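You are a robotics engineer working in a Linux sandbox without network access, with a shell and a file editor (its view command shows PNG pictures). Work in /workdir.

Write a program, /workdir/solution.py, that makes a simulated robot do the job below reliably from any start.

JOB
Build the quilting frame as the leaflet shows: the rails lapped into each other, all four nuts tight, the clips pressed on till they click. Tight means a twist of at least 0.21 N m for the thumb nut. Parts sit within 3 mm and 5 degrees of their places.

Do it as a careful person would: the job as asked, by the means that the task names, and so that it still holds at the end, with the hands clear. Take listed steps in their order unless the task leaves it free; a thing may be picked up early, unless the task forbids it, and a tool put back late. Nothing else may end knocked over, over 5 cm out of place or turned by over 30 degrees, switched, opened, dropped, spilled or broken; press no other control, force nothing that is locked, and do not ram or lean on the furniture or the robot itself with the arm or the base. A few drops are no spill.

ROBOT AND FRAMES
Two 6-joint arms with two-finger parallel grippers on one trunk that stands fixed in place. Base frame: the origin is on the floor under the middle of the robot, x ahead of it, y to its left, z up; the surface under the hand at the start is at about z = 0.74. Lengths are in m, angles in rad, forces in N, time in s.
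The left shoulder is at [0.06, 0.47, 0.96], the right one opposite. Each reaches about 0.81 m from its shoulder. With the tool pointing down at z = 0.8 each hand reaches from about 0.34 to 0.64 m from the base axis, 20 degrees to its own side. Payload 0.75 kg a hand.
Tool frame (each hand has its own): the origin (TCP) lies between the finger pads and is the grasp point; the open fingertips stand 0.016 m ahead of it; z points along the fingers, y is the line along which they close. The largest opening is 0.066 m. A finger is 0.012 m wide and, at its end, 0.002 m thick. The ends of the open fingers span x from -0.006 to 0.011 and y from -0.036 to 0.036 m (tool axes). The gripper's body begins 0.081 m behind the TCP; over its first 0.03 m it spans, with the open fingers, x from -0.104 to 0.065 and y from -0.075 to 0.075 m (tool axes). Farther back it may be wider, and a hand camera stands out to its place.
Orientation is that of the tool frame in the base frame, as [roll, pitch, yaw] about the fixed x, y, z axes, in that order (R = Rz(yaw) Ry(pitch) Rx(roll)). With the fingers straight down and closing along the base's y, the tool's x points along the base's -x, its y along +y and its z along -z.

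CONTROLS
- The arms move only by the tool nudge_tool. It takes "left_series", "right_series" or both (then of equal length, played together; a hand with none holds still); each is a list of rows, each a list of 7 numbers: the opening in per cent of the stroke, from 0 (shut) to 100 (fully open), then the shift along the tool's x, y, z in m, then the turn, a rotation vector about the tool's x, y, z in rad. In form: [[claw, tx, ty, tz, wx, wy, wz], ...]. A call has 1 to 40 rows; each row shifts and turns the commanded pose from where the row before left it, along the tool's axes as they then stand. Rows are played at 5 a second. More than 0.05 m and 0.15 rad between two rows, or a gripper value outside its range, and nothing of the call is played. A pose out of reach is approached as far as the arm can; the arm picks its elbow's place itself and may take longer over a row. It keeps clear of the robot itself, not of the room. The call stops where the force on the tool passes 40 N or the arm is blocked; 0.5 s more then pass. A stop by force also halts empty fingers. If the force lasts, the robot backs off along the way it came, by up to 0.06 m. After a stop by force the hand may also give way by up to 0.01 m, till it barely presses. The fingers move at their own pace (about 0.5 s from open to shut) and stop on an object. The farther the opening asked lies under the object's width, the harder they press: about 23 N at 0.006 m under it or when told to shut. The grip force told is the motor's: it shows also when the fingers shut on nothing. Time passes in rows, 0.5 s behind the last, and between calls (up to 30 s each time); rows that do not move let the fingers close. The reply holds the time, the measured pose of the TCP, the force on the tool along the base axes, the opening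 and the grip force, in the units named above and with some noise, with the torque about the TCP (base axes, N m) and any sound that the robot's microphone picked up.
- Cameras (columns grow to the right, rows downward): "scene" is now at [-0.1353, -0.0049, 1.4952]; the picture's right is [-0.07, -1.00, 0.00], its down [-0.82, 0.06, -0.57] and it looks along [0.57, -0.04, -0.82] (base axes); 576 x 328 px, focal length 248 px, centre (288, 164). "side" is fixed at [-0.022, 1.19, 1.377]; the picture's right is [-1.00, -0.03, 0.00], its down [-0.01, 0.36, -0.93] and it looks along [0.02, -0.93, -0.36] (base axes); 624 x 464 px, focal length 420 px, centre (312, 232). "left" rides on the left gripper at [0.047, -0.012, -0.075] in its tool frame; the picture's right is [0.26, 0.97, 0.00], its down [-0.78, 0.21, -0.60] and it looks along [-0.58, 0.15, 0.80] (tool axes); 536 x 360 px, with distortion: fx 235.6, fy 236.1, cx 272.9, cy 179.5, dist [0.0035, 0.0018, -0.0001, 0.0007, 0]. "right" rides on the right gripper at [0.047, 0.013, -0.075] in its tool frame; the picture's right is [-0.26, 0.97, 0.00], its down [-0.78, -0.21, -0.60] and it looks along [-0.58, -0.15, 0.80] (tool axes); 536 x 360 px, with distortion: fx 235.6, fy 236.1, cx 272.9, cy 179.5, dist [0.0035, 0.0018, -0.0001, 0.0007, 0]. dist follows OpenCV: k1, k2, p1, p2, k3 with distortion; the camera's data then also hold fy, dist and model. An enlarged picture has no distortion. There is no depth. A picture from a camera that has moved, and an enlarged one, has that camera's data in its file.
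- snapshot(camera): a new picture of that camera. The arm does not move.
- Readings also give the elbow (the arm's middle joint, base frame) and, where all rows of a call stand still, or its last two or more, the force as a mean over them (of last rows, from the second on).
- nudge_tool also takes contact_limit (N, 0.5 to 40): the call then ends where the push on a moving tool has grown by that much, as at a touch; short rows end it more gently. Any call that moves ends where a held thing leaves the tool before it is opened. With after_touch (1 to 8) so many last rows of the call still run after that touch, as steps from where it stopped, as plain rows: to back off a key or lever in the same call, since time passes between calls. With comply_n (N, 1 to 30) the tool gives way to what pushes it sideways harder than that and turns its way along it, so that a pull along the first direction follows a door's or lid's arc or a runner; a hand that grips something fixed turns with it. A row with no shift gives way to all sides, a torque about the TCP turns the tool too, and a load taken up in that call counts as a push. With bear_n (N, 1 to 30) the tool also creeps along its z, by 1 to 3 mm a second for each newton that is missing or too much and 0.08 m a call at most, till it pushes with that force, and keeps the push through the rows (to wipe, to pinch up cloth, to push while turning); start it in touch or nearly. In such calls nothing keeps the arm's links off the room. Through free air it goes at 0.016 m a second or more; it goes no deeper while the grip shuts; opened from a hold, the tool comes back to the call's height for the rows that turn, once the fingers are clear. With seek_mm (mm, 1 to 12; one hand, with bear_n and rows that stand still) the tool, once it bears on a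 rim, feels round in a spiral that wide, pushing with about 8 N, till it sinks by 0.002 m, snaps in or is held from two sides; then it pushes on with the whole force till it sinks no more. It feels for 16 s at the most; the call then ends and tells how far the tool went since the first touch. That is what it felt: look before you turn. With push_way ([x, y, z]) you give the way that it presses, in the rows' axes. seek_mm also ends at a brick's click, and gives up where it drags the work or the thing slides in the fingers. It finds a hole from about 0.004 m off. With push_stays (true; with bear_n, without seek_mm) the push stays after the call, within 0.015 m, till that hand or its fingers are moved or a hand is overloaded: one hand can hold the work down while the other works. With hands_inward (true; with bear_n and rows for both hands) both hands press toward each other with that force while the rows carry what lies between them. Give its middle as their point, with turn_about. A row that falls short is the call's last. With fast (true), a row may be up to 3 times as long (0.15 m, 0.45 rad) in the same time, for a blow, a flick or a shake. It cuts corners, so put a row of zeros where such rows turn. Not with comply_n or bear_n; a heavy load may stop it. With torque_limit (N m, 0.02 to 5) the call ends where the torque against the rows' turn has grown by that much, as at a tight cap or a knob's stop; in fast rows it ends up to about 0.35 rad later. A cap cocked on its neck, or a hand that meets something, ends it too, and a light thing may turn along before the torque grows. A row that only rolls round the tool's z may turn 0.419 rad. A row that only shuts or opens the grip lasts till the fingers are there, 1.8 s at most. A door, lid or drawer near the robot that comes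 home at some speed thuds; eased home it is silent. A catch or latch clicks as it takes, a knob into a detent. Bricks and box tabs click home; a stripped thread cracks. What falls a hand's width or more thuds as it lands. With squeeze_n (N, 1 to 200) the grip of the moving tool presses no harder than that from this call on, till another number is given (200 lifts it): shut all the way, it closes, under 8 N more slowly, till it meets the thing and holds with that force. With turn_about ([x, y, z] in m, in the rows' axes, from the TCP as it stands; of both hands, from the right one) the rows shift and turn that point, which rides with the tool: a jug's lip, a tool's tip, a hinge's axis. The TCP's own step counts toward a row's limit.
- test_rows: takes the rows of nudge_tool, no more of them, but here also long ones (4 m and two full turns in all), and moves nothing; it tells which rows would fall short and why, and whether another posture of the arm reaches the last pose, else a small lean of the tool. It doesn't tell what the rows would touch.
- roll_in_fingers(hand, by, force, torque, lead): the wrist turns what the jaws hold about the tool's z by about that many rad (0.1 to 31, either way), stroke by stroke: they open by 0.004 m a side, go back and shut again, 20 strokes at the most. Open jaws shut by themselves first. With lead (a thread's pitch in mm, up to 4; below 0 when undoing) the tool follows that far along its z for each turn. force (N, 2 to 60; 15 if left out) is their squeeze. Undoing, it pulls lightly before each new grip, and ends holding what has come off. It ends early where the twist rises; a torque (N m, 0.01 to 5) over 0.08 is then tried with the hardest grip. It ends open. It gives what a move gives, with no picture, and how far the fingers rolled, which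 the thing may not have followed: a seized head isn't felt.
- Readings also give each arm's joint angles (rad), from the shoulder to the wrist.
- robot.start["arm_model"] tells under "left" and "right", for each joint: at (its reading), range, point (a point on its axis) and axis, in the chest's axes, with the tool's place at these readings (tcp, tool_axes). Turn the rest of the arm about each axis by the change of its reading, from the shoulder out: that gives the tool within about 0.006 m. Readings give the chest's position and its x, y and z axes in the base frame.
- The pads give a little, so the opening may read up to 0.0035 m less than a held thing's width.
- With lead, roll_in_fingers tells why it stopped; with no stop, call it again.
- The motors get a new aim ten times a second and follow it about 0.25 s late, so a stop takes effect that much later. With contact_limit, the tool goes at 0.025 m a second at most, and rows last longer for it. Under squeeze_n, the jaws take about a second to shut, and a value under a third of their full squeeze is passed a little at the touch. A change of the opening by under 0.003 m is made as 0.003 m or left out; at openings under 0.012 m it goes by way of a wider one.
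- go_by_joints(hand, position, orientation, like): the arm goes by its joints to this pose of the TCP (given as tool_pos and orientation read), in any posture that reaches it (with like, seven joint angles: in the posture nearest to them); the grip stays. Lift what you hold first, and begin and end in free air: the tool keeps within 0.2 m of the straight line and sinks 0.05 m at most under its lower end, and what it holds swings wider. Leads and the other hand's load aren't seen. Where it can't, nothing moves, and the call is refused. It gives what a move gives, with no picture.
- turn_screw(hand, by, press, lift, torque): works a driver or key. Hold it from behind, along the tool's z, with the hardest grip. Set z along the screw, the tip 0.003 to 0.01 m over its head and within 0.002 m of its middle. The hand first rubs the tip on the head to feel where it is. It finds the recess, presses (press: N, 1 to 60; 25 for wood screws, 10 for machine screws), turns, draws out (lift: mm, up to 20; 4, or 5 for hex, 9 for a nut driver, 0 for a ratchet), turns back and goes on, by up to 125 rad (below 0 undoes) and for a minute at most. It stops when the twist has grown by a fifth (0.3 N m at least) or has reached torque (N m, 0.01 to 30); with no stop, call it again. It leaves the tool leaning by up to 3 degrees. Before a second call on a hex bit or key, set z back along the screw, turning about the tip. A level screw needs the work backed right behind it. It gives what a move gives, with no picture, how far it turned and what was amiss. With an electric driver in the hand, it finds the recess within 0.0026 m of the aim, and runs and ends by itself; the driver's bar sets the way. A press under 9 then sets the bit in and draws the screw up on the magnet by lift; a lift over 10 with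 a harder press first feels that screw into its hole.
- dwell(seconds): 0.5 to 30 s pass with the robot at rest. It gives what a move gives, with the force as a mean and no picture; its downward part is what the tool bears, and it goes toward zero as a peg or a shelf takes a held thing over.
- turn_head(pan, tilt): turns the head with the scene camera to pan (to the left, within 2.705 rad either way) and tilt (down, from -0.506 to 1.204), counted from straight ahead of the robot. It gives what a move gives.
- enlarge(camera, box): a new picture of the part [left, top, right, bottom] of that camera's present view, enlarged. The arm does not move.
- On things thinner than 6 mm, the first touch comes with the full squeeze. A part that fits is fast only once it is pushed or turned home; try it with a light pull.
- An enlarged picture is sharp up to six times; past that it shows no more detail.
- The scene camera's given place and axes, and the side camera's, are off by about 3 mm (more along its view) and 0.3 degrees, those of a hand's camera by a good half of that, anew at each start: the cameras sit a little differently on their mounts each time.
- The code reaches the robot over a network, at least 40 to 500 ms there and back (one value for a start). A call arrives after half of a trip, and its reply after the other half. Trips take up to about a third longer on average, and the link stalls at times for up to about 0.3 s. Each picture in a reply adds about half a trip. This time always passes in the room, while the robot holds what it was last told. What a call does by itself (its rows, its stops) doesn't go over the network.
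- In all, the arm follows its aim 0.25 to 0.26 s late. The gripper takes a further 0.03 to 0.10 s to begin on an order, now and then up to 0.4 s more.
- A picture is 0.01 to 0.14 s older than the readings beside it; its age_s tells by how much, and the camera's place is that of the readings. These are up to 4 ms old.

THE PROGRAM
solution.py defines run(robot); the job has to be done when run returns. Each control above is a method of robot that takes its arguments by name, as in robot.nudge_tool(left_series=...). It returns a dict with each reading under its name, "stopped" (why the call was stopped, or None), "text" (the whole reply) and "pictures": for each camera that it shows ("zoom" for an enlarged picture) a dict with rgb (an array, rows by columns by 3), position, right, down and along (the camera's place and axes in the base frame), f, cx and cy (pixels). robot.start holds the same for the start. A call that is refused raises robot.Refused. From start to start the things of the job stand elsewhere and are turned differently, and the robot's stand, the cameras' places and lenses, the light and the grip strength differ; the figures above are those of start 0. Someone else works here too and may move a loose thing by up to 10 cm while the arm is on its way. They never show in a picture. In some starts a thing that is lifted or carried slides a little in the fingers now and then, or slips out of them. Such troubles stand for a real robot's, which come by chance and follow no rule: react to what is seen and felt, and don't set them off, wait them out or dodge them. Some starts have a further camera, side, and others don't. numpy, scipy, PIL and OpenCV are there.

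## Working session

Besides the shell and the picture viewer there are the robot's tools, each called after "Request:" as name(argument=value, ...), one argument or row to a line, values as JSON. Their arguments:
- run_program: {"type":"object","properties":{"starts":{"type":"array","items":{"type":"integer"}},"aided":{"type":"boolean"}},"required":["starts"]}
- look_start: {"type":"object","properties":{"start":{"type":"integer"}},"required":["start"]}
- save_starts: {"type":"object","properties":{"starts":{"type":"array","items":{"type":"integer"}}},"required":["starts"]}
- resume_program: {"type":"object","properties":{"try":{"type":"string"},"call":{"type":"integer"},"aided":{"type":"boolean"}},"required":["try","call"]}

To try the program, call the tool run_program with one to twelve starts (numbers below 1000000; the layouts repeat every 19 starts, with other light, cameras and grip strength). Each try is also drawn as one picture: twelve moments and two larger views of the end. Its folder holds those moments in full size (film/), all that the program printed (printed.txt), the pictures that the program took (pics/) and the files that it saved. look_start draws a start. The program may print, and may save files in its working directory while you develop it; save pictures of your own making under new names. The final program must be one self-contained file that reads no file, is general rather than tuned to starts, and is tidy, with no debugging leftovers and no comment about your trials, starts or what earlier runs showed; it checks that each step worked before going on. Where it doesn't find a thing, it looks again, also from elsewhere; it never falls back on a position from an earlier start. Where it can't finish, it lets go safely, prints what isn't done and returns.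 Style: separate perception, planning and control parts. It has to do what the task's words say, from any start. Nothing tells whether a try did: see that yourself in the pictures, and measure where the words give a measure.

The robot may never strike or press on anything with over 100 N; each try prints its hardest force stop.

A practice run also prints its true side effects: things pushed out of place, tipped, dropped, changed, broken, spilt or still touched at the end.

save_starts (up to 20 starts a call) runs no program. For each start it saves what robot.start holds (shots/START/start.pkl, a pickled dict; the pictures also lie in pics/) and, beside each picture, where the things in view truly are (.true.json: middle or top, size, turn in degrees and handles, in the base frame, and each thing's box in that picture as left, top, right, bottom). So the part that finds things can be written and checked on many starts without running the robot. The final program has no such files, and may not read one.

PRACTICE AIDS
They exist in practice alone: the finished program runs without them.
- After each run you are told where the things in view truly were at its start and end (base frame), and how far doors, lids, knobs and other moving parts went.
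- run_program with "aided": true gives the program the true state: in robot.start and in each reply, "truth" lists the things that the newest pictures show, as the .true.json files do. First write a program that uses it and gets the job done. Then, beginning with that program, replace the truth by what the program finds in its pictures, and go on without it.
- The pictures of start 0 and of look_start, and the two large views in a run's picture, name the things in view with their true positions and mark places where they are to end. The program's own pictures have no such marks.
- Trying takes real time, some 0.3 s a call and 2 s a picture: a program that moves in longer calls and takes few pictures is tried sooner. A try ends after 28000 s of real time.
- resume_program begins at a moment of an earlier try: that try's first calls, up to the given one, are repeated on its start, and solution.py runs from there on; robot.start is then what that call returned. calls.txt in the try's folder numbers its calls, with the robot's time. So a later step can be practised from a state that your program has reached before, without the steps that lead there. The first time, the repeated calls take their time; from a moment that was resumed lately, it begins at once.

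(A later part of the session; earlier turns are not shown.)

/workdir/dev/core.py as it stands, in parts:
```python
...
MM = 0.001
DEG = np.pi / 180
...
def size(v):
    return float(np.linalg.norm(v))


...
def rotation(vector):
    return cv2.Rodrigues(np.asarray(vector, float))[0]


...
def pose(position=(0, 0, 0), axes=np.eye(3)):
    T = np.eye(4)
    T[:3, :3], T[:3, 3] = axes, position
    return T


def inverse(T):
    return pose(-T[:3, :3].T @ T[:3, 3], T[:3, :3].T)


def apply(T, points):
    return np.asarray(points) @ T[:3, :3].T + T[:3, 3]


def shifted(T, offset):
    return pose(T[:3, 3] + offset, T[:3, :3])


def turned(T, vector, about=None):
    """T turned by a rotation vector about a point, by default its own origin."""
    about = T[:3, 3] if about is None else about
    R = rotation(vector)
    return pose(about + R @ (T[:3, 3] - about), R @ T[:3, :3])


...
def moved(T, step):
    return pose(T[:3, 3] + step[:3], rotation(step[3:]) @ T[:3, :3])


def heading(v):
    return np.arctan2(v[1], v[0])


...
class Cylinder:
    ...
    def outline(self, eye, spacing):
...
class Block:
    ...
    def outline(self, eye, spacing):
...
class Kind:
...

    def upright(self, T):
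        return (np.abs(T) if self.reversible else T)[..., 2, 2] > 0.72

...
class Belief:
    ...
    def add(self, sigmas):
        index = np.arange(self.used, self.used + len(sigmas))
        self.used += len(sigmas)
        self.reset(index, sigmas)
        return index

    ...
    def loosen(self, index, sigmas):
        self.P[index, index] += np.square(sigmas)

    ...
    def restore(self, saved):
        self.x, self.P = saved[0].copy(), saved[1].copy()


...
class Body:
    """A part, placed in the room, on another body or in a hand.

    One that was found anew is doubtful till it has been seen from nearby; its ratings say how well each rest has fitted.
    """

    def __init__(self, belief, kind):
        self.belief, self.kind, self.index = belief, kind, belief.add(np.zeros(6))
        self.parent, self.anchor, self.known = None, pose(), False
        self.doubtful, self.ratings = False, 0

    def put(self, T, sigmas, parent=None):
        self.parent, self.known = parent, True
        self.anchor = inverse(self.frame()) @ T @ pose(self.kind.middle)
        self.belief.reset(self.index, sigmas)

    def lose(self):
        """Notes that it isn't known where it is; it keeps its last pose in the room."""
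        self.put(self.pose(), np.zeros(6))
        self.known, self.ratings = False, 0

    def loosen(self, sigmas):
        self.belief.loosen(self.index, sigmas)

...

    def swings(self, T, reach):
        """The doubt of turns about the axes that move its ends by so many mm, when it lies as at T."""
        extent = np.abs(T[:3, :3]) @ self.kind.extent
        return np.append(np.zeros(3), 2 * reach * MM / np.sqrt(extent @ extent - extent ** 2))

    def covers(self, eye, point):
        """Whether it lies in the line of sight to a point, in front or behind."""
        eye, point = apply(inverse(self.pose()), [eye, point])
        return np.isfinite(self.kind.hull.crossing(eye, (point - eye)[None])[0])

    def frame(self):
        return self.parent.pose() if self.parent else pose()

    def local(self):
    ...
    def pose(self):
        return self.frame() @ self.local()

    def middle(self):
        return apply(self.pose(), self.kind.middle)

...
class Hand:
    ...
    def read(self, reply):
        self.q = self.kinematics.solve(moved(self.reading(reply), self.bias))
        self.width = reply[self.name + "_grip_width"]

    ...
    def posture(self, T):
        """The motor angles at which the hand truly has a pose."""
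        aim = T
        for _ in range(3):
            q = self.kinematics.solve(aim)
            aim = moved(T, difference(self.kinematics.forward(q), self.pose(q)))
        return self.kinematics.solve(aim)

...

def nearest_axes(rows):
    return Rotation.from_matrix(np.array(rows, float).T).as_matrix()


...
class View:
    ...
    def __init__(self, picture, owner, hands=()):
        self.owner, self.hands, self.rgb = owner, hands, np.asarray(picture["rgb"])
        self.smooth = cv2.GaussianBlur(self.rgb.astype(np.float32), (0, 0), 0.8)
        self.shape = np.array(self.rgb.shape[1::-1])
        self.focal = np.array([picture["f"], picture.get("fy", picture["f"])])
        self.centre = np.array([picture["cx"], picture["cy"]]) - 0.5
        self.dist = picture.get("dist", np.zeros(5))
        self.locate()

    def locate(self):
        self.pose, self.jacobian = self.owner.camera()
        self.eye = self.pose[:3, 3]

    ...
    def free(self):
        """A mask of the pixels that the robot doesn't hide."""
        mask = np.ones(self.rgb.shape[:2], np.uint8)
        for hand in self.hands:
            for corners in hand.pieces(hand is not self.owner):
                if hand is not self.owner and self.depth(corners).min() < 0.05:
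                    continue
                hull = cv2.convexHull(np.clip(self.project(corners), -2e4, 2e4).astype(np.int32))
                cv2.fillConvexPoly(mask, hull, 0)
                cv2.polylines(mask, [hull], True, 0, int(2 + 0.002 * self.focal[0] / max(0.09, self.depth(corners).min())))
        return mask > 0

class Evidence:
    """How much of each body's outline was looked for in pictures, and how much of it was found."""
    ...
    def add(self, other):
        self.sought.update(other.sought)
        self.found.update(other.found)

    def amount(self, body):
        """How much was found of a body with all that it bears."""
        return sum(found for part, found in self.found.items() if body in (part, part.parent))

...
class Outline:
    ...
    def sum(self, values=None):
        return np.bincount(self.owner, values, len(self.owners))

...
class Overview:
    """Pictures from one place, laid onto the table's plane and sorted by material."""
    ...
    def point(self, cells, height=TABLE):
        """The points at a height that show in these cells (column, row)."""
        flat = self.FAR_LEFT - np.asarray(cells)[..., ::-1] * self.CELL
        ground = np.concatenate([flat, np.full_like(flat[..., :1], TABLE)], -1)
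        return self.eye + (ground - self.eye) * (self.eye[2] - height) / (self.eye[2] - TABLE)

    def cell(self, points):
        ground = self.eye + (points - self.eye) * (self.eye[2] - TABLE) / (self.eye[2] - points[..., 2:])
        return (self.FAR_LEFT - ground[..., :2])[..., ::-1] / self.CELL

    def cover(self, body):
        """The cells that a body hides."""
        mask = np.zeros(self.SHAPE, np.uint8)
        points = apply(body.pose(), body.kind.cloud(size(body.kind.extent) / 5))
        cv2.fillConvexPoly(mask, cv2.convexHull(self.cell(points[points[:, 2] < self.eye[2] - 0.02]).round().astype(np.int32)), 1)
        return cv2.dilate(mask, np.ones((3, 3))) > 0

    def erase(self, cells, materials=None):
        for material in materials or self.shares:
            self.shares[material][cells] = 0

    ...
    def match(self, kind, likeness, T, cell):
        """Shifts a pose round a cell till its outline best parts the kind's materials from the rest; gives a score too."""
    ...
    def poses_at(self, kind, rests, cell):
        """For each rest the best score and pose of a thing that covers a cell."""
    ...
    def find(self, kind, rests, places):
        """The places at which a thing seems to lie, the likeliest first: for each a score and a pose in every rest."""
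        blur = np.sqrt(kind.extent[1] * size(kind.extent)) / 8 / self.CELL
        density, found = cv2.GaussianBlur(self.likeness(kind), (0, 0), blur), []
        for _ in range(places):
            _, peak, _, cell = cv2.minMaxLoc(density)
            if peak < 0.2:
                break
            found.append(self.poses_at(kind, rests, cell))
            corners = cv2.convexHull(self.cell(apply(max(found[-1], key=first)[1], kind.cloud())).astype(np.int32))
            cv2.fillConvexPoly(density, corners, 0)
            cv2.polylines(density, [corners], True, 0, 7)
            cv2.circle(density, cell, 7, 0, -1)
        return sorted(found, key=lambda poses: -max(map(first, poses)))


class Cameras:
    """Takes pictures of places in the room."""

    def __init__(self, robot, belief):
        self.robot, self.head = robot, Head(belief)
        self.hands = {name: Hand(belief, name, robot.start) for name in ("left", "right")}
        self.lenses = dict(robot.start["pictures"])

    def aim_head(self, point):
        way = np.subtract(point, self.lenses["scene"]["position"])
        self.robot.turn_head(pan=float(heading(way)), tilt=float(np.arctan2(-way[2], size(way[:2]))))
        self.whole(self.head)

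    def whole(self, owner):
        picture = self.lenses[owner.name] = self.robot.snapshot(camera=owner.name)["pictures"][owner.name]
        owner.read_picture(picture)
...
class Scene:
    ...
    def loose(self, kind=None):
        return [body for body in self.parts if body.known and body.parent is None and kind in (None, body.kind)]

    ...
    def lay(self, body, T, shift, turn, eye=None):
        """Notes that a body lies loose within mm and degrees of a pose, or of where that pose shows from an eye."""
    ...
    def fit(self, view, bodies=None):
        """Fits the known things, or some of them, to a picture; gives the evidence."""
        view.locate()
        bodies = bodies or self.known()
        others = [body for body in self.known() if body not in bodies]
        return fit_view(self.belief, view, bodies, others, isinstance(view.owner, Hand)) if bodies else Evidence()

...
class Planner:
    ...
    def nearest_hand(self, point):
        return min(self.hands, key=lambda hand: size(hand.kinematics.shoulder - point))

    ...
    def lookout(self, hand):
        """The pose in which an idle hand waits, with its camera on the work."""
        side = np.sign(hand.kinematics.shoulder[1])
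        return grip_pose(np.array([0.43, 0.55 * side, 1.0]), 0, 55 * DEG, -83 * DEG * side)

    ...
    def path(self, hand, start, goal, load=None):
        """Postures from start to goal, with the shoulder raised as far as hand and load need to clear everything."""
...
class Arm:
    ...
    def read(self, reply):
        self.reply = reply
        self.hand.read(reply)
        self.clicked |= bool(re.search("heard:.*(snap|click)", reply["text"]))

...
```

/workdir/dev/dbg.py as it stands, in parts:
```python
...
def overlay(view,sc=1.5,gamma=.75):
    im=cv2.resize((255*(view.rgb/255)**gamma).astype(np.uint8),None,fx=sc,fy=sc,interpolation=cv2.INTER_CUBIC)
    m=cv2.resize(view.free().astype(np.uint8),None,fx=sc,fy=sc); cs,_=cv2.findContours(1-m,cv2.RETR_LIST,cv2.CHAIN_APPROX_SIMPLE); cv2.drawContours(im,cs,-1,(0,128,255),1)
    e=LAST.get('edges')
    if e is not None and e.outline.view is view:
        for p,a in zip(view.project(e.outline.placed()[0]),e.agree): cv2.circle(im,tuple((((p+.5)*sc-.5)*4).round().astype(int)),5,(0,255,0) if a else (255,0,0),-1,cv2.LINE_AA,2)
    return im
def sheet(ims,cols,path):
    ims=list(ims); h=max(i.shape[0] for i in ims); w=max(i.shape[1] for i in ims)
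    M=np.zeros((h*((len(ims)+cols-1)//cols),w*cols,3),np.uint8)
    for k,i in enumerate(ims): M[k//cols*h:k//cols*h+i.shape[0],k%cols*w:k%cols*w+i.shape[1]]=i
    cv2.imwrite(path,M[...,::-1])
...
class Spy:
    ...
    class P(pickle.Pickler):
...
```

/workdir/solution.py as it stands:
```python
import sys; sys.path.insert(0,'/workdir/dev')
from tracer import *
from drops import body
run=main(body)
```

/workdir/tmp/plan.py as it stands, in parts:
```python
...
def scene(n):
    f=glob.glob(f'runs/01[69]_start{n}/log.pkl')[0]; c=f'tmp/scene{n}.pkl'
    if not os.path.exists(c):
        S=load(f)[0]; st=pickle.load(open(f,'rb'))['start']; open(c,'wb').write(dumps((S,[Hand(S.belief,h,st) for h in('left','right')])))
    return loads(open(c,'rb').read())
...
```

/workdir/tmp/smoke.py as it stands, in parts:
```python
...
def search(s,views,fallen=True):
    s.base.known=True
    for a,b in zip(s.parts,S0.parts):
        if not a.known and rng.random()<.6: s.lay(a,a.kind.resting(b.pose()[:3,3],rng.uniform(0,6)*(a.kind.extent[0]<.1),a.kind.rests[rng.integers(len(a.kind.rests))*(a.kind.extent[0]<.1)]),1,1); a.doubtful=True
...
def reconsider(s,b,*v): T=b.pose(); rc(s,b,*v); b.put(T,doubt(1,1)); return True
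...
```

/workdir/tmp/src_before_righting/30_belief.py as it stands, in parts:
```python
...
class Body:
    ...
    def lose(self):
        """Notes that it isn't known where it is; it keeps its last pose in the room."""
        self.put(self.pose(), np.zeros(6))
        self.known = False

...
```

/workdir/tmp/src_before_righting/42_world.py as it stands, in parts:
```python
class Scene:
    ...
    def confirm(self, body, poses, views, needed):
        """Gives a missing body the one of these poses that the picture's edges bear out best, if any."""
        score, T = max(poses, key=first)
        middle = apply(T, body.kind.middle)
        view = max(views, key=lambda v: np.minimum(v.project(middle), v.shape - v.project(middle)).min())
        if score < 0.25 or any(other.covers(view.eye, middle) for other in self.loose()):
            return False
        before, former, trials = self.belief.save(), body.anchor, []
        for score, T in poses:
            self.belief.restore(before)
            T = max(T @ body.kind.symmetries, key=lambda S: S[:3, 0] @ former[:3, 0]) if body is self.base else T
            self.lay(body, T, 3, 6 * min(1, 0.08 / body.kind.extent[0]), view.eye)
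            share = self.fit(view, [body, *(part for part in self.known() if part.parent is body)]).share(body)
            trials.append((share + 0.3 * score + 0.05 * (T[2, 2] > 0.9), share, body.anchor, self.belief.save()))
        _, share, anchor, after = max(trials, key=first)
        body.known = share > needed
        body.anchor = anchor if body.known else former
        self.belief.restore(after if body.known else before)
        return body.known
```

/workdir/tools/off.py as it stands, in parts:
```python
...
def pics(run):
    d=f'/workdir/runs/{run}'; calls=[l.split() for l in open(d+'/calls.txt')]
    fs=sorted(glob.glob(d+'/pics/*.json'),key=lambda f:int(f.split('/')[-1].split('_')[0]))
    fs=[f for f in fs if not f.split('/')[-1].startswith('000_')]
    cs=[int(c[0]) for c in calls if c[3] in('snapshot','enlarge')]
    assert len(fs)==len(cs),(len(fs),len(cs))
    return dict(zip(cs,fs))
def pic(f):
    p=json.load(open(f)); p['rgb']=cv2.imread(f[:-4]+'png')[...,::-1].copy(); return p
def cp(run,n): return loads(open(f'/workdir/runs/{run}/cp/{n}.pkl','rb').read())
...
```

```bash
cd /workdir && sed -n 58,92p src/35_fit.py; cat tools/ed.py build.py; cat tmp/smoke.py | cut -c1-220
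```

```text
        return np.minimum(1, 3 / np.bincount(edge)[edge])

    def illusions(self):
        """The covariance of what only seems so in one picture: outlines swell, and a hand misjudges its load's distance."""
        blocks = [np.diag([0.0] * 6 + [1]) for _ in self.owners]
        for block, owner in zip(blocks, self.owners):
            if isinstance(owner, Body) and owner.parent is self.view.owner:
                block[:3, :3] = np.outer(*[0.04 * (owner.middle() - self.view.eye)] * 2)
        return block_diag(*blocks)

    def placed(self):
        poses = np.array([owner.pose() for owner in self.owners])[self.owner]
        points, tangents, normals = np.einsum("nij,nkj->kni", poses[:, :3, :3], self.local)
        return points + poses[:, :3, 3], tangents, normals

    def in_picture(self, body_count):
        points = self.placed()[0]
        pixels = self.view.project(points)
        inside = (self.view.depth(points) > 0.02) & np.all((pixels > 4) & (pixels < self.view.shape - 5), axis=1)
        column, row = pixels[inside].astype(int).T
        inside[inside] = self.view.free()[row, column] | (self.owner[inside] == body_count)
        return inside

    def unhidden(self, poses):
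        """Points that nothing covers, and that don't stand against more of the same material."""
        points, _, normals = self.placed()
        rays = points + 0.7 * MM * normals - self.view.eye
        front = 1 - 0.002 / np.linalg.norm(rays, axis=1)
        visible = np.ones(len(points), bool)
        for body, T in poses.items():
            eye, local = apply(inverse(T), self.view.eye), rays @ T[:3, :3]
            for solid in body.kind.solids:
                crossing = solid.crossing(eye, local)
                alike = np.all(self.tones == np.resize(solid.tone, (3, 3)).astype(np.float32), axis=(1, 2))
                visible &= (crossing > front) & ~(alike & (self.bevel > 0) & np.isfinite(crossing))
def sub(p,*pairs):
    import glob
    p=glob.glob(f'/workdir/src/{p}*')[0] if '/' not in p else p
    s=open(p).read()
    for a,b in zip(pairs[::2],pairs[1::2]):
        if '...<>...' in a:
            h,t=a.split('...<>...'); assert s.count(h)==1,(p,h,s.count(h)); i=s.index(h); j=s.index(t,i+len(h)) if t else len(s); s=s[:i]+b+s[j:]
        else:
            assert s.count(a)==1,(p,a,s.count(a)); s=s.replace(a,b)
    open(p,'w').write(s)
import glob,sys
src=''.join(open(f).read() for f in sorted(glob.glob('/workdir/src/*.py')))
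open('/workdir/dev/core.py','w').write(src)
if 'final' in sys.argv: open('/workdir/solution.py','w').write(src.rstrip()+'\n')
"""runs solution.py against a fake robot: the pictures are old ones and every fit is taken as perfect; finds typos only"""
import sys,os,pickle,glob,shutil; sys.path[:0]=['/workdir/dev','/workdir/tmp','/workdir']
import numpy as np
from plan import scene
import core; from core import *
n=int(sys.argv[1]); luck=float(sys.argv[2]) if len(sys.argv)>2 else 0; lay=int(sys.argv[3]) if len(sys.argv)>3 else 0
D=pickle.load(open(glob.glob(f'/workdir/runs/01[69]_start{lay}/log.pkl')[0],'rb')); S0=scene(lay)[0]; rng=np.random.default_rng(n)
d=f'/tmp/smoke_start{n}'; shutil.rmtree(d,ignore_errors=True); os.makedirs(d); os.chdir(d)
def frames():
    f=sys._getframe(1)
    while f: yield f; f=f.f_back
def local(fn,name): return next((f.f_locals[name] for f in frames() if f.f_code.co_name==fn and name in f.f_locals),None)
class Fake:
    class Refused(Exception): pass
    def __init__(s):
        s.start=D['start']; s.r={k:v for k,v in s.start.items() if k not in('pictures','truth')}; s.r['stopped']=None; s.r['text']=''
        s.H={h:Hand(Belief(),h,s.start) for h in('left','right')}; s.cmd={h:H.kinematics.forward(H.q) for h,H in s.H.items()}; s.T=dict(s.cmd); s.t=0; s.shut=dict(left=0,right=0)
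    def reply(s,**k):
        for h,H in s.H.items():
            s.T[h]=H.kinematics.forward(H.kinematics.solve(s.cmd[h])-(local('play','arm').lag(local('play','arm').aim) if 0 else 0)); T=moved(s.T[h],-H.bias)
            s.r[h+'_tool_pos']=T[:3,3].round(5).tolist(); s.r[h+'_orientation']=Rotation.from_matrix(T[:3,:3]).as_euler('xyz').tolist()
            tw=local('twist','twists'); s.r[h+'_torque']=[0,0,.05*len(tw) if tw else .2*(rng.random()<.4)*(local('twist','poses') is None)]; s.r[h+'_force']=[0,0,0]
        s.t+=.3; return dict(s.r,time_s=s.t,text='heard: snap' if local('press','idle') is not None and rng.random()<.3 else '',**k)
    def nudge_tool(s,**k):
        for h in s.H:
            for row in k.get(h+'_series',[]):
                assert size(row[1:4])<=.05 and size(row[4:])<=.15 and 0<=row[0]<=100.0,row
                s.cmd[h]=s.cmd[h]@moved(pose(),np.array(row[1:])); s.t+=.2; b=local('close_on','body')
                if row[0]: s.r[h+'_grip_width']=row[0]*.00066
                elif not s.shut[h]: s.r[h+'_grip_width']=span(b.kind,local('close_on','hold'))-MM if b else 0
                s.shut[h]=not row[0]
        return s.reply()
    def go_by_joints(s,hand,position,orientation,like): s.cmd[hand]=pose(position,Rotation.from_euler('xyz',orientation).as_matrix()); return s.reply()
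    def turn_head(s,**k): return s.reply()
    def snapshot(s,camera,name=None):
        p=dict(s.start['pictures'][camera])
        if camera in s.H: T=s.T[camera]@s.H[camera].mount; p.update(position=T[:3,3],right=T[:3,0],down=T[:3,1],along=T[:3,2])
        return s.reply(pictures={name or camera:p})
    def enlarge(s,camera,box): return s.snapshot(camera,'zoom')
Arm.lag=lambda s,q:np.zeros(6)
fv=core.fit_view
def fit_view(belief,view,bodies,*a):
    if rng.random()<.1: x=belief.save(); fv(belief,view,bodies,*a); belief.restore(x); view.locate()
    belief.P*=.5; e=Evidence()
    for b in bodies: e.sought[b]=20.; e.found[b]=19.*(hash((id(view),id(b),view.eye[0]))%1000>=luck*1000)
    return e
core.fit_view=fit_view
def furniture(s,o):
    s.table,s.trays,s.easel=S0.table,S0.trays,S0.easel
    for a,b in zip([s.base,*s.parts],[S0.base,*S0.parts]): a.put(b.pose(),doubt(1,1))
Scene.find_furniture=furniture; se=Scene.search
def search(s,views,fallen=True):
    s.base.known=True
    for a,b in zip(s.parts,S0.parts):
        if not a.known and rng.random()<.6: s.lay(a,a.kind.resting(b.pose()[:3,3],rng.uniform(0,6)*(a.kind.extent[0]<.1),a.kind.rests[rng.integers(len(a.kind.rests))*(a.kind.extent[0]<.1)]),1,1); a.doubtful=True
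Scene.search=search; rc=Scene.reconsider
def reconsider(s,b,*v): T=b.pose(); rc(s,b,*v); b.put(T,doubt(1,1)); return True
Scene.reconsider=reconsider; of=Builder.offsets
Builder.offsets=lambda s,seat:of(s,seat)+Z*.008*(rng.random()<10*luck)
import solution; solution.run(Fake())
if os.path.exists('trace.txt'): os.system('grep LOGBUG trace.txt | head -3; grep -A12 "TROUBLE Traceback" trace.txt | head -14; grep -o "TROUBLE.*" trace.txt | sort | uniq -c; tail -1 trace.txt')
```

```bash
cd /workdir && cat > tmp/ex.py <<'E'
"""offline replay of the examinations of a batch"""
import sys,re,time; sys.path.insert(0,'/workdir/tools')
from off import *
def cases(prefix):
    for d in sorted(glob.glob(f'/workdir/runs/{prefix}_*')):
        run=d.split('/')[-1]; L=open(d+'/trace.txt').read().split('\n'); last=None
        for k,l in enumerate(L):
            m=re.match(r' *(\d+) +\d+ +examine ([a-z ]+)(\d+)',l)
            if not m: continue
            j=next(j for j in range(k+1,len(L)) if 'examine:' in L[j] or 'TROUBLE' in L[j]); end=int(L[j].split()[0])
            t=re.search(r'examine: \[(.*?)\].*true-belief \[(.*?)\].*tilt(\d+)',L[j])
            truth=t and (np.array(t[1].split(),float)+np.array(t[2].split(),float),int(t[3]))
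            yield run,int(m[1]),end,int(m[3]),truth
def load(run,n,end,idx):
    B=cp(run,n); P=pics(run); body=next(b for b in B.scene.parts if b.index[0]//6==idx)
    hand=B.planner.nearest_hand(body.middle()); hand.width=.066
    for h in B.arms:
        if h is not hand: h.q=h.posture(B.planner.lookout(h))
    cs=[c for c in P if n<c<=end]
    return B,body,hand,[(pic(P[a]),pic(P[b])) for a,b in zip(cs[::2],cs[1::2])]
if __name__=='__main__':
    for c in cases('031'):
        B,body,hand,ps=load(*c[:4]); print(c[0][4:],c[1],body.kind.name,len(ps),c[4] and ((c[4][0]-body.middle()*1000).round(),c[4][1]),end=' ;')
E
python3 tmp/ex.py | sed 's/array//g; s/  */ /g; s/\.,//g; s/start//g'
```

```text
0 98 leg 3 (([-3 4 -1.]), 90) ;0 599 thumb nut 3 (([-3 3 0.]), 0) ;1 446 washer 3 (([-3 -0 0.]), 0) ;1 477 washer 3 (([-4 -0 0.]), 0) ;1 487 washer 3 (([-4 -0 0.]), 0) ;1 496 washer 3 (([-4 -0 1.]), 0) ;1 505 washer 3 (([-4 0 1.]), 0) ;1 651 thumb nut 3 None ;1 660 thumb nut 3 None ;1 669 thumb nut 3 (([-3 -1 0.]), 0) ;1 678 thumb nut 3 (([-3 -1 0.]), 0) ;1 713 thumb nut 3 (([-4 -1 -0.]), 0) ;1 1005 clip 3 None ;1 1014 clip 3 None ;1 1023 clip 3 None ;1 1033 clip 3 (([-4 -0 -0.]), 0) ;1 1093 clip 3 None ;1 1242 clip 3 None ;10 330 short rail 3 (([-1 -3 1.]), 0) ;10 607 thumb nut 3 (([-3 -4 -0.]), 180) ;10 892 thumb nut 3 None ;10 935 thumb nut 3 None ;14 96 leg 3 None ;14 253 leg 2 (([-2 -4 -0.]), 90) ;14 282 leg 3 (([-1 -6 1.]), 90) ;14 1072 clip 3 (([ 5 -3 -0.]), 180) ;14 1082 clip 3 None ;14 1189 clip 3 (([-1 -5 -0.]), 180) ;14 1278 clip 3 (([-1 -5 -0.]), 180) ;14 1311 clip 3 None ;14 1341 clip 3 None ;15 430 short rail 3 (([-1 -3 1.]), 0) ;15 555 washer 3 (([ 2 -5 -6.]), 0) ;15 1126 clip 3 (([-15 5 10.]), 154) ;15 1260 clip 3 (([-7 0 3.]), 166) ;15 1297 clip 3 (([-4 -2 1.]),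 166) ;15 1334 clip 3 (([-4 -2 1.]), 166) ;15 1371 clip 3 (([-4 -2 1.]), 166) ;16 440 short rail 3 (([-1 -5 1.]), 0) ;16 729 thumb nut 3 (([-8 -4 0.]), 0) ;16 739 thumb nut 3 (([-6 -5 0.]), 0) ;16 748 thumb nut 3 (([-8 -5 0.]), 0) ;16 757 thumb nut 3 (([-6 -5 -0.]), 0) ;16 1059 clip 3 (([-6 -4 -1.]), 0) ;16 1068 clip 3 None ;16 1077 clip 3 (([-6 -5 -2.]), 0) ;16 1086 clip 3 None ;3 429 washer 3 (([ 6 0 -6.]), 0) ;3 913 clip 3 (([ 2 2 -0.]), 180) ;3 1046 clip 3 None ;3 1075 clip 3 (([ 1 2 -0.]), 90) ;3 1103 clip 3 (([ 2 2 -0.]), 0) ;4 326 short rail 3 (([-1 -3 2.]), 0) ;4 590 thumb nut 3 (([ 18 -4 -18.]), 46) ;4 617 thumb nut 3 (([-1 -3 -6.]), 46) ;5 57 leg 3 (([ 2 2 -2.]), 99) ;5 194 leg 3 (([ 0 3 -2.]), 99) ;5 225 leg 3 (([ 3 3 -3.]), 99) ;5 254 leg 3 (([ 1 3 -1.]), 99) ;5 280 leg 3 (([-1 4 0.]), 99) ;6 120 leg 3 (([-7 -3 1.]), 90) ;6 615 thumb nut 3 (([-5 -3 -0.]), 0) ;6 625 thumb nut 3 None ;6 634 thumb nut 3 (([-5 -3 -0.]), 0) ;6 669 thumb nut 3 (([-5 -2 0.]), 0) ;6 869 clip 3 None ;6 880 clip 3 None ;6 890 clip 3 (([-5 -1 -1.]), 0) ;6 899 clip 3 (([-7 -1 3.]), 0) ;7 349 short rail 2 None ;7 366 short rail 2 None ;7 383 short rail 3 None ;7 393 short rail 3 (([-3 -1 0.]), 0) ;8 95 leg 2 (([-6 1 1.]), 90) ;8 228 leg 2 (([-6 0 0.]), 90) ;8 255 leg 3 (([-4 -0 1.]), 90) ;8 290 leg 3 (([-4 1 -1.]), 179) ;8 1009 clip 3 (([-5 1 -0.]), 180) ;8 1020 clip 3 (([-5 1 -0.]), 0) ;8 1050 clip 3 (([-4 -0 1.]), 90) ;8 1081 clip 3 None ;
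```

```bash
cd /workdir && cp -r src tmp/src_031 && cat > tmp/e1.py <<'E'
import sys; sys.path.insert(0,'tools'); from ed import sub
sub('30_','''    One that was found anew is doubtful till it has been seen from nearby; its ratings say how well each rest has fitted.
''','''    One that was found anew, or doesn't show as expected, is doubtful till it has been seen from several sides.
''','self.doubtful, self.ratings = False, 0','self.doubtful = False','self.known, self.ratings = False, 0','self.known = False',
'    def swings(self, T, reach):...<>...    def covers','',
'''def nearest_axes''','''class Standpoint:
    """Where a camera was."""

    def __init__(self, T):
        self.place = T

    def camera(self):
        return self.place, np.zeros((6, Belief.CAPACITY))


def nearest_axes''',
'''        self.dist = picture.get("dist", np.zeros(5))
        self.locate()
''','''        self.dist, self.mask = picture.get("dist", np.zeros(5)), np.ones(self.rgb.shape[:2], bool)
        self.locate()

    def kept(self):
        """Makes the picture fit for use after the arms have moved on."""
        self.locate()
        self.mask, self.owner, self.hands = self.free(), Standpoint(self.pose), ()
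        return self
''','mask = np.ones(self.rgb.shape[:2], np.uint8)\n        for hand','mask = self.mask.astype(np.uint8)\n        for hand')
sub('20_','''    def upright(self, T):''','''    def swings(self, T, reach):
        """The turns about the three axes that move its ends by so many mm, when it lies as at T."""
        extent = np.abs(T[:3, :3]) @ self.extent
        return 2 * reach * MM / np.sqrt(extent @ extent - extent ** 2)

    def doubt(self, T, shift, reach):
        return np.append(np.ones(3) * shift * MM, self.swings(T, reach))

    def levelled(self, T):
        """The pose of a round thing, spun so that its y axis lies level."""
        return T @ pose(axes=rotation(Z * heading(T[2, :3]) * self.round))

    def upright(self, T):''')
sub('38_','''    def match(self, kind, likeness, T, cell):...<>...    def likeness''','''    def response(self, kind, likeness, T, cell, reach):
        """How well a pose's outline parts the kind's materials from the rest, for each shift of up to so many cells."""
        points, _, normals = kind.hull.outline(apply(inverse(T), self.eye), 0.003)
        weights = np.sum(np.abs(normals @ normals[::3].T) ** 8 + 1e-3, axis=1) ** -0.4
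        half = int(size(kind.extent) / self.CELL * 0.55) + 12
        stencil = np.zeros((2 * half + 1,) * 2, np.float32)
        for offset, weight in ((-0.006, 0.5), (-0.002, 0.5), (0.002, -0.3), (0.005, -0.5)):
            columns, rows = (self.cell(apply(T, points + offset * normals)) - cell + half).round().astype(int).clip(0, 2 * half).T
            np.add.at(stencil, (rows, columns), weight * weights / weights.sum())
        window = cv2.getRectSubPix(likeness, [2 * (half + reach) + 1] * 2, [float(c) for c in cell])
        return cv2.matchTemplate(window, stencil, cv2.TM_CCORR)

    def match(self, kind, likeness, T, cell):
        """Shifts a pose round a cell till its outline fits best; gives a score too."""
        reach = int(kind.extent.max() / 2 / self.CELL)
        covering = np.zeros((2 * reach + 1,) * 2, np.uint8)
        shadow = np.add(cell, reach) - self.cell(apply(T, kind.corners))
        cv2.fillConvexPoly(covering, cv2.convexHull(shadow.astype(np.int32)), 1)
        _, score, _, best = cv2.minMaxLoc(self.response(kind, likeness, T, cell, reach), covering)
        return score, shifted(T, self.point(np.add(cell, best) - reach, T[2, 3]) - self.point(cell, T[2, 3]))

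''','''        return sorted(found, key=lambda poses: -max(map(first, poses)))
''','''        return sorted(found, key=lambda poses: -max(map(first, poses)))


def tipped_to_fit(kind, T, likenesses):
    """Tips and shifts a pose till its outline fits best in overviews from several sides, each given with its likeness."""
    random, best, cells = np.random.default_rng(0), (-np.inf, T), 12
    for reach in (8, 4, 2):
        start, middle = best[1], apply(best[1], kind.middle)
        shifts = random.normal(0, reach * MM, (2000, 3))
        places = {overview: (overview.cell(middle + shifts) - overview.cell(middle)).round().astype(int).clip(-cells, cells) + cells
                  for overview in likenesses}
        for turn in random.normal(0, kind.swings(start, reach), (24, 3)):
            T = turned(start, turn, middle)
            scores = np.mean([overview.response(kind, likeness, T, overview.cell(middle), cells).T[tuple(places[overview].T)]
                              for overview, likeness in likenesses.items()], axis=0)
            best = max(best, (scores.max(), shifted(T, shifts[scores.argmax()])), key=first)
    return best
''')
sub('42_','''    def reconsider(self...<>...    def confirm''','''    def reconsider(self, body, wholes, close_ups):
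        """Finds from several sides in which rest a loose body lies, or how it leans; tells whether the pictures show it."""
        kind, middle, likenesses, trials = body.kind, body.middle(), {}, []
        for overview in (Overview([view]) for view in wholes):
            for other in self.loose(kind):
                overview.erase(overview.cover(other) & ~overview.cover(body))
            likenesses[overview] = overview.likeness(kind)
        starts = [overview.poses_at(kind, kind.rests, overview.cell(middle).round().astype(int)) for overview in likenesses]
        for poses in zip(*starts):
            (_, flat), overview = max(zip(poses, likenesses), key=lambda pair: pair[0][0])
            self.lay(body, flat, 3, 6 * min(1, 0.08 / kind.extent[0]), overview.eye)
            score, tipped = tipped_to_fit(kind, body.pose(), likenesses)
            trials.append((self.refine(body, close_ups), score, body.pose(), 1))
            body.put(tipped, kind.doubt(tipped, 2, 2.5))
            trials.append((self.refine(body, close_ups), score, body.pose(), 0))
        self.trials = trials
        share, _, T, _ = max(trials, key=lambda t: t[0] + 0.3 * t[1] + 0.03 * t[3])
        body.put(kind.levelled(T), kind.doubt(T, 1, 0.7))
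        return share > 0.5

    def refine(self, body, views):
        """Fits one body to pictures from several sides, whose places aren't quite known; gives the share found of its outline."""
        for _ in range(3):
            evidence = Evidence()
            for view in views:
                body.loosen(body.kind.doubt(body.pose(), 0.5, 0.3))
                evidence.add(self.fit(view, [body]))
        return evidence.share(body)

''','''        ratings = body.ratings...<>...        self.belief.restore(after if''','''        _, share, anchor, after = max(trials, key=first)
        body.known = share > needed
        body.anchor = anchor if body.known else former
''')
E
python3 tmp/e1.py && python3 build.py && cat > tmp/ex2.py <<'E'
from ex import *
import dbg
sel=sys.argv[1:]; ims=[]
for c in cases('031'):
    if f'{c[0][9:]}:{c[1]}' not in sel and not (sel[0]=='all' and c[1]%2==int(sel[1])): continue
    B,body,hand,ps=load(*c[:4]); W=[];C=[]; t=time.time()
    for a,b in ps:
        W.append(view(B,b,hand.name).kept()); C.append(view(B,a,hand.name).kept())
    ok=B.scene.reconsider(body,W,C); tilt=lambda T:int(np.arccos(T[2,2].clip(-1,1))/DEG)
    print(c[0][9:],c[1],body.kind.name[:2],int(ok),'tilt',tilt(body.pose()),c[4] and c[4][1],c[4] and (c[4][0]-body.middle()*1000).round().astype(int),' '.join('%d/%d/%d'%(t[0]*100,t[1]*100,tilt(t[2])) for t in B.scene.trials),'%.0fs'%(time.time()-t),flush=True)
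    if sel[0]!='all':
        for v in C: body.loosen(doubt(.5,.5)); B.scene.fit(v,[body]); ims.append(overlay(v,.6))
if ims: sheet(ims,6,'/workdir/tmp/a.png')
E
rm -f tmp/a.png; cd tmp && python3 ex2.py 4:590 4:617 5:57 5:225 15:1126 15:1260 15:555 3:429 10:607 14:1072 3:1075 0:98 10:330 10:892
```

```text
0 98 le 1 tilt 89 90 [-3  3  0] 13/47/0 26/47/23 94/71/89 94/71/89 1s
10 330 sh 1 tilt 0 0 [-1 -3  1] 99/76/0 98/76/0 58/76/178 75/76/171 57/75/89 65/75/125 34/75/86 52/75/54 4s
10 607 th 1 tilt 178 180 [-2 -3  1] 85/76/3 83/76/35 99/76/178 83/76/147 75/75/87 78/75/113 52/75/90 78/75/84 2s
10 892 th 1 tilt 177 None None 73/38/10 71/38/33 96/38/177 61/38/137 71/39/79 65/39/139 62/39/89 69/39/27 2s
14 1072 cl 1 tilt 177 180 [ 5 -1 -1] 67/85/0 39/85/22 71/85/177 71/85/176 33/85/87 44/85/25 38/85/89 59/85/152 53/68/93 28/68/86 39/68/92 30/68/95 3s
15 555 wa 1 tilt 0 0 [-3 -3 -2] 100/87/0 100/87/0 1s
15 1126 cl 0 tilt 85 154 [ 6 -5 -3] 7/56/0 44/56/43 20/55/179 37/55/138 24/58/90 34/58/103 27/58/89 23/58/76 34/68/92 41/68/107 41/68/85 38/68/75 3s
15 1260 cl 1 tilt 167 166 [-2 -3 -1] 55/78/3 64/78/33 97/78/167 50/78/151 41/61/91 22/61/44 51/61/91 49/61/130 13/73/90 25/73/50 19/73/92 21/73/122 3s
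3 429 wa 1 tilt 0 0 [ 1  2 -1] 95/69/0 95/69/0 1s
3 1075 cl 1 tilt 89 90 [2 2 0] 13/37/0 8/37/44 18/37/180 13/37/133 35/57/91 27/57/98 35/57/88 38/57/91 98/61/89 98/61/89 73/62/90 73/62/90 3s
4 590 th 1 tilt 5 46 [ 0 -4  0] 58/27/5 41/27/52 53/27/171 35/27/127 48/27/92 46/27/88 38/27/75 42/27/110 2s
4 617 th 1 tilt 100 46 [-1 -5 -2] 25/30/7 29/30/51 22/30/178 41/30/135 21/28/80 41/28/83 10/29/91 50/29/100 2s
5 57 le 1 tilt 100 99 [ 1  3 -1] 10/31/0 19/31/34 94/20/100 15/20/77 1s
5 225 le 1 tilt 92 99 [ 1  3 -4] 17/12/0 16/12/17 63/21/92 13/21/89 1s
```

View /workdir/tmp/a.png

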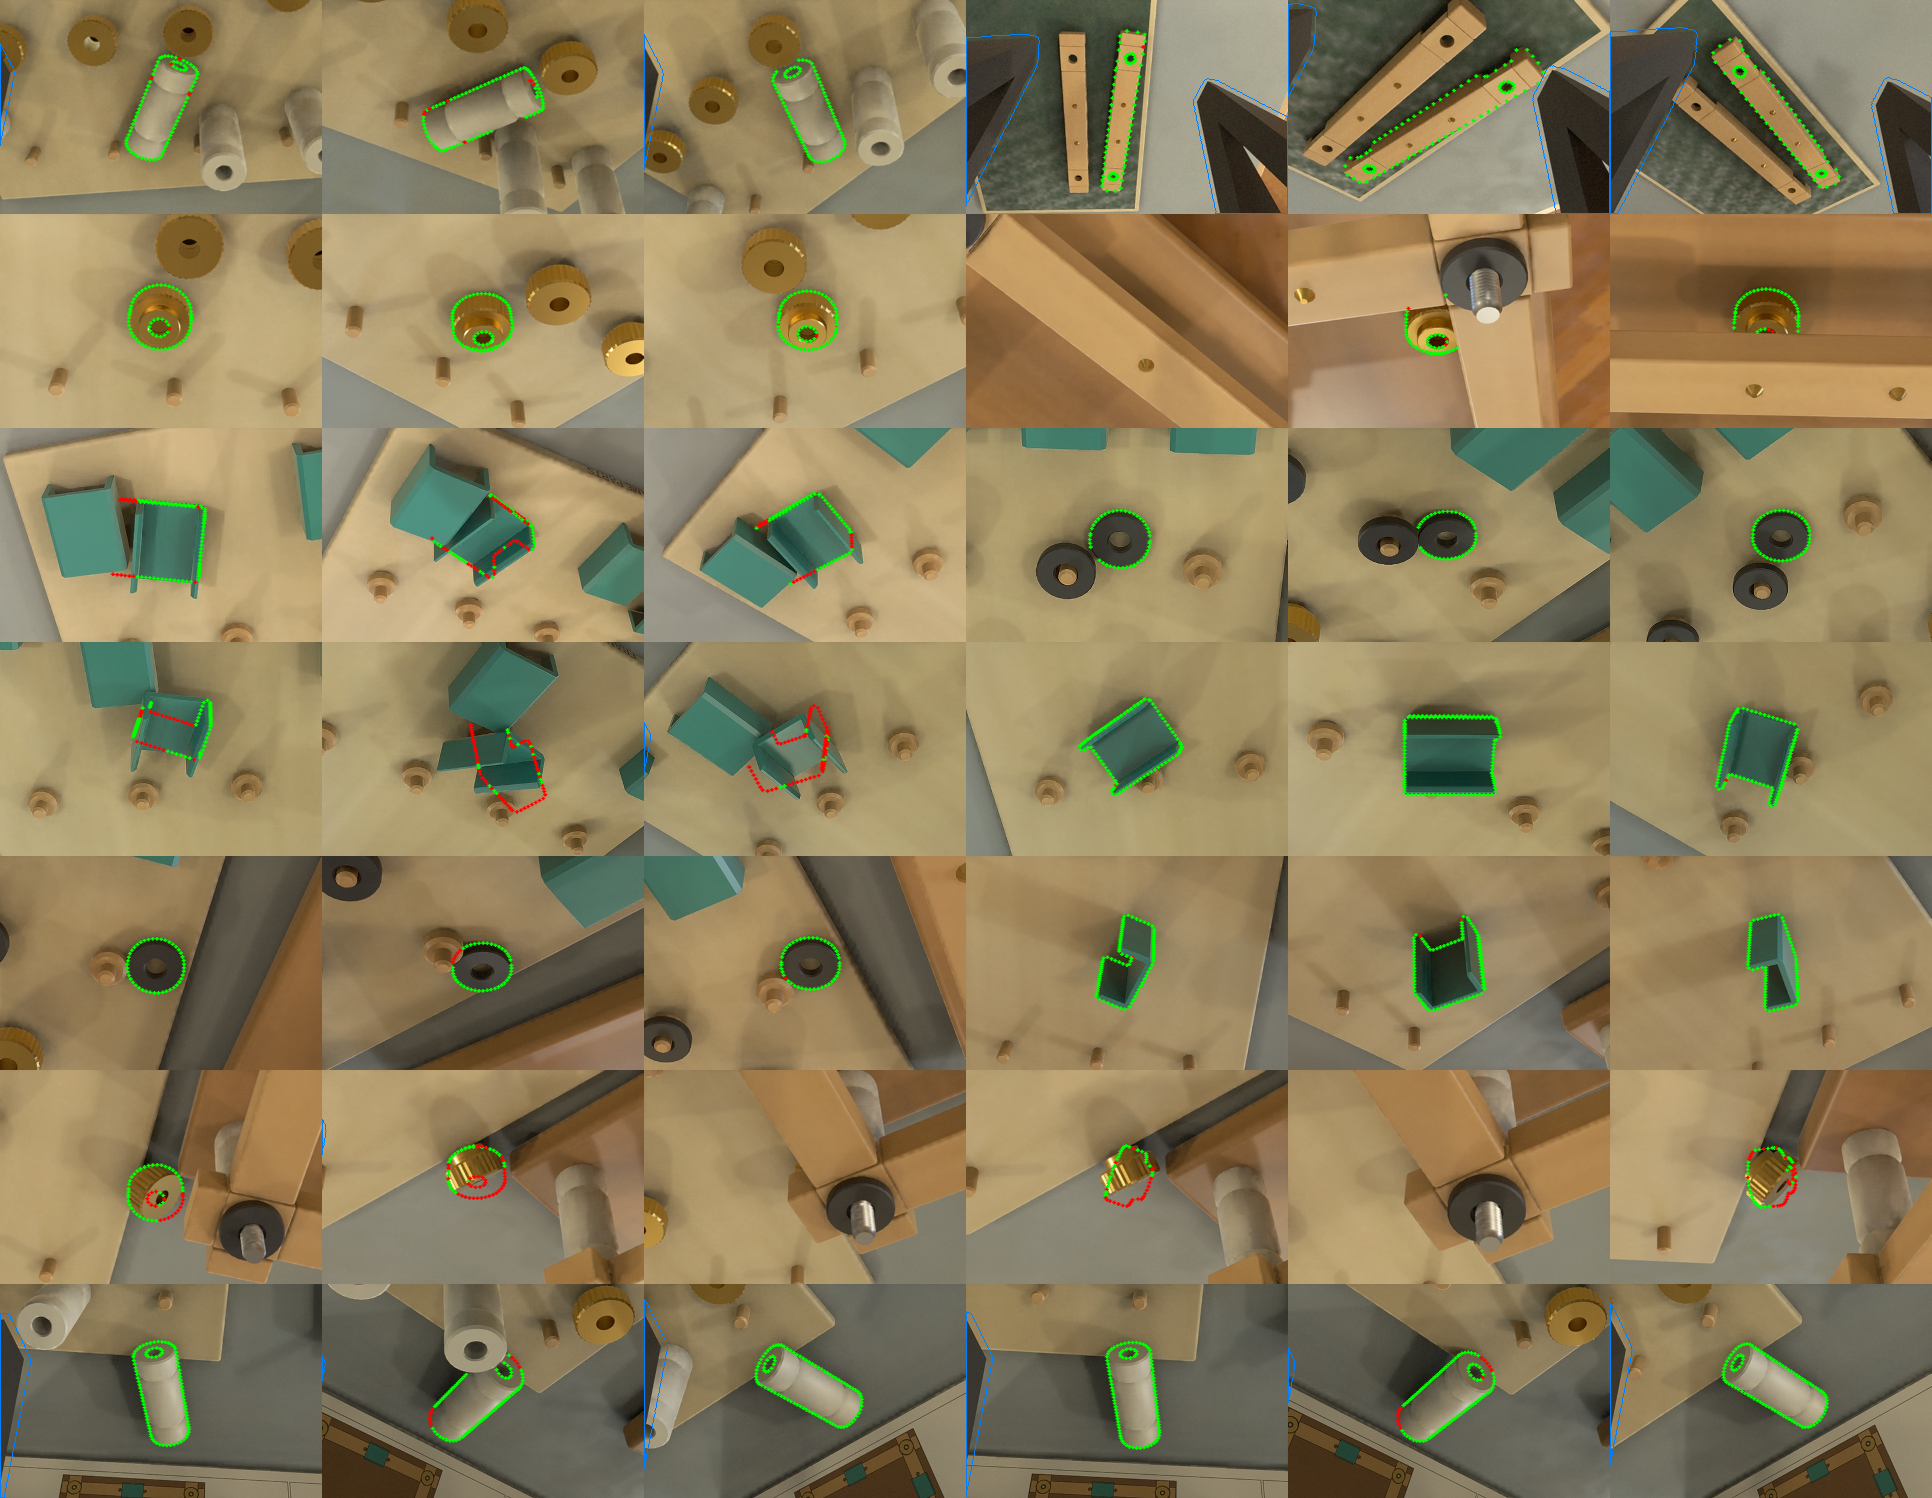

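```bash
cd /workdir && cp tmp/src_031/38_overview.py src/ && cat > tmp/e2.py <<'E'
import sys; sys.path.insert(0,'tools'); from ed import sub
sub('42_','''    def reconsider(self...<>...    def confirm''','''    def reconsider(self, body, wholes, close_ups):
        """Finds from several sides in which rest a loose body lies, or how it leans; tells whether the pictures show it."""
        kind, middle, starts, trials, random = body.kind, body.middle(), [], [], np.random.default_rng(0)
        for overview in (Overview([view]) for view in wholes):
            for other in self.loose(kind):
                overview.erase(overview.cover(other) & (other is not body))
            starts += [(T, overview.eye) for _, T in overview.poses_at(kind, kind.rests, overview.cell(middle).round().astype(int))]
        for T, eye in starts:
            self.lay(body, T, 3, 6 * min(1, 0.08 / kind.extent[0]), eye)
            trials.append((self.refine(body, close_ups) + 0.04, body.pose()))
        while len(trials) < 200 and max(map(first, trials)) < 1 - len(trials) / 1000:
            _, T = sorted(trials, key=first)[int(len(trials) * (1 - random.random() ** 3))]
            guess = moved(T @ pose(kind.middle), random.normal(0, kind.doubt(T, 2, 5))) @ pose(-kind.middle)
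            body.put(guess, kind.doubt(T, 3, 4))
            trials.append((self.refine(body, random.permutation(close_ups)), body.pose()))
        self.trials = trials
        share, T = max(trials, key=first)
        body.put(kind.levelled(T), kind.doubt(T, 1, 0.7))
        return share > 0.6

    def refine(self, body, views):
        """Fits one body to pictures from several sides, whose places aren't quite known; gives the share found of its outline."""
        for _ in range(2):
            evidence = Evidence()
            for view in views:
                body.loosen(body.kind.doubt(body.pose(), 0.5, 0.3))
                evidence.add(self.fit(view, [body]))
            body.put(body.pose(), body.kind.doubt(body.pose(), 0.7, 0.7))
        return evidence.amount(body) / (evidence.sought[body] + 5)

''')
E
python3 tmp/e2.py && python3 build.py && sed -i "s|' '.join('%d/%d/%d'.*trials)|len(B.scene.trials),int(np.argmax([t[0] for t in B.scene.trials])),' '.join('%d/%d'%(t[0]*100,tilt(t[1])) for t in sorted(B.scene.trials,key=first)[:-5:-1])|" tmp/ex2.py; cd tmp; python3 ex2.py 4:590 4:617 5:57 5:225 15:1126 10:892 14:1072
```

```text
10 892 th 1 tilt 178 None None 40 1 96/178 94/178 93/178 92/179 2s
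14 1072 cl 1 tilt 177 180 [-1 -4 -1] 40 13 96/177 95/177 94/177 93/177 4s
15 1126 cl 1 tilt 154 154 [-1 -2 -1] 92 23 90/154 90/154 90/154 90/154 8s
4 590 th 1 tilt 48 46 [-1 -2  2] 67 44 93/48 93/48 93/48 92/49 4s
4 617 th 1 tilt 46 46 [-1 -3 -1] 80 44 92/46 92/46 92/48 91/47 5s
5 57 le 1 tilt 100 99 [ 1  3 -1] 82 72 91/100 91/100 91/100 91/100 7s
5 225 le 1 tilt 100 99 [2 4 0] 72 71 93/100 92/100 91/100 91/100 6s
```

```bash
cd /workdir/tmp; (python3 ex2.py all 0 > e0.txt & python3 ex2.py all 1 > e1.txt; wait); cat e0.txt e1.txt | awk '{t=$6; u=$7; d=t-u; if(d<0)d=-d; if($4==0 || (u!="None" && d>3 && $3!="le") || (u=="None" && t>3) || ($3=="le" && d>3 && d<175)) print; else n++; s+=$NF} END{print n" fine", s/NR" s each"}'
```

```text
1 1242 cl 1 tilt 90 None None 107 11 89/90 88/90 88/90 85/89 9s
10 892 th 1 tilt 178 None None 40 1 96/178 94/178 93/178 92/179 3s
14 96 le 1 tilt 95 None None 200 141 68/95 66/91 66/91 65/92 15s
3 1046 cl 1 tilt 178 None None 38 13 96/178 95/178 95/178 93/178 4s
5 280 le 1 tilt 79 99 [ 2  3 -1] 62 60 93/79 92/79 92/79 92/79 6s
7 366 sh 0 tilt 76 None None 200 165 44/76 38/77 37/75 37/81 10s
1 1093 cl 1 tilt 177 None None 30 13 97/177 97/177 97/177 96/177 3s
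10 935 th 1 tilt 178 None None 19 1 98/178 94/177 83/171 74/2 2s
14 1311 cl 1 tilt 89 None None 85 4 91/89 90/89 89/89 88/89 7s
7 349 sh 0 tilt 121 None None 200 190 42/121 42/121 39/121 39/122 10s
7 383 sh 0 tilt 14 None None 200 77 39/14 37/13 36/17 35/14 15s
70 fine 4.18519 s each
```

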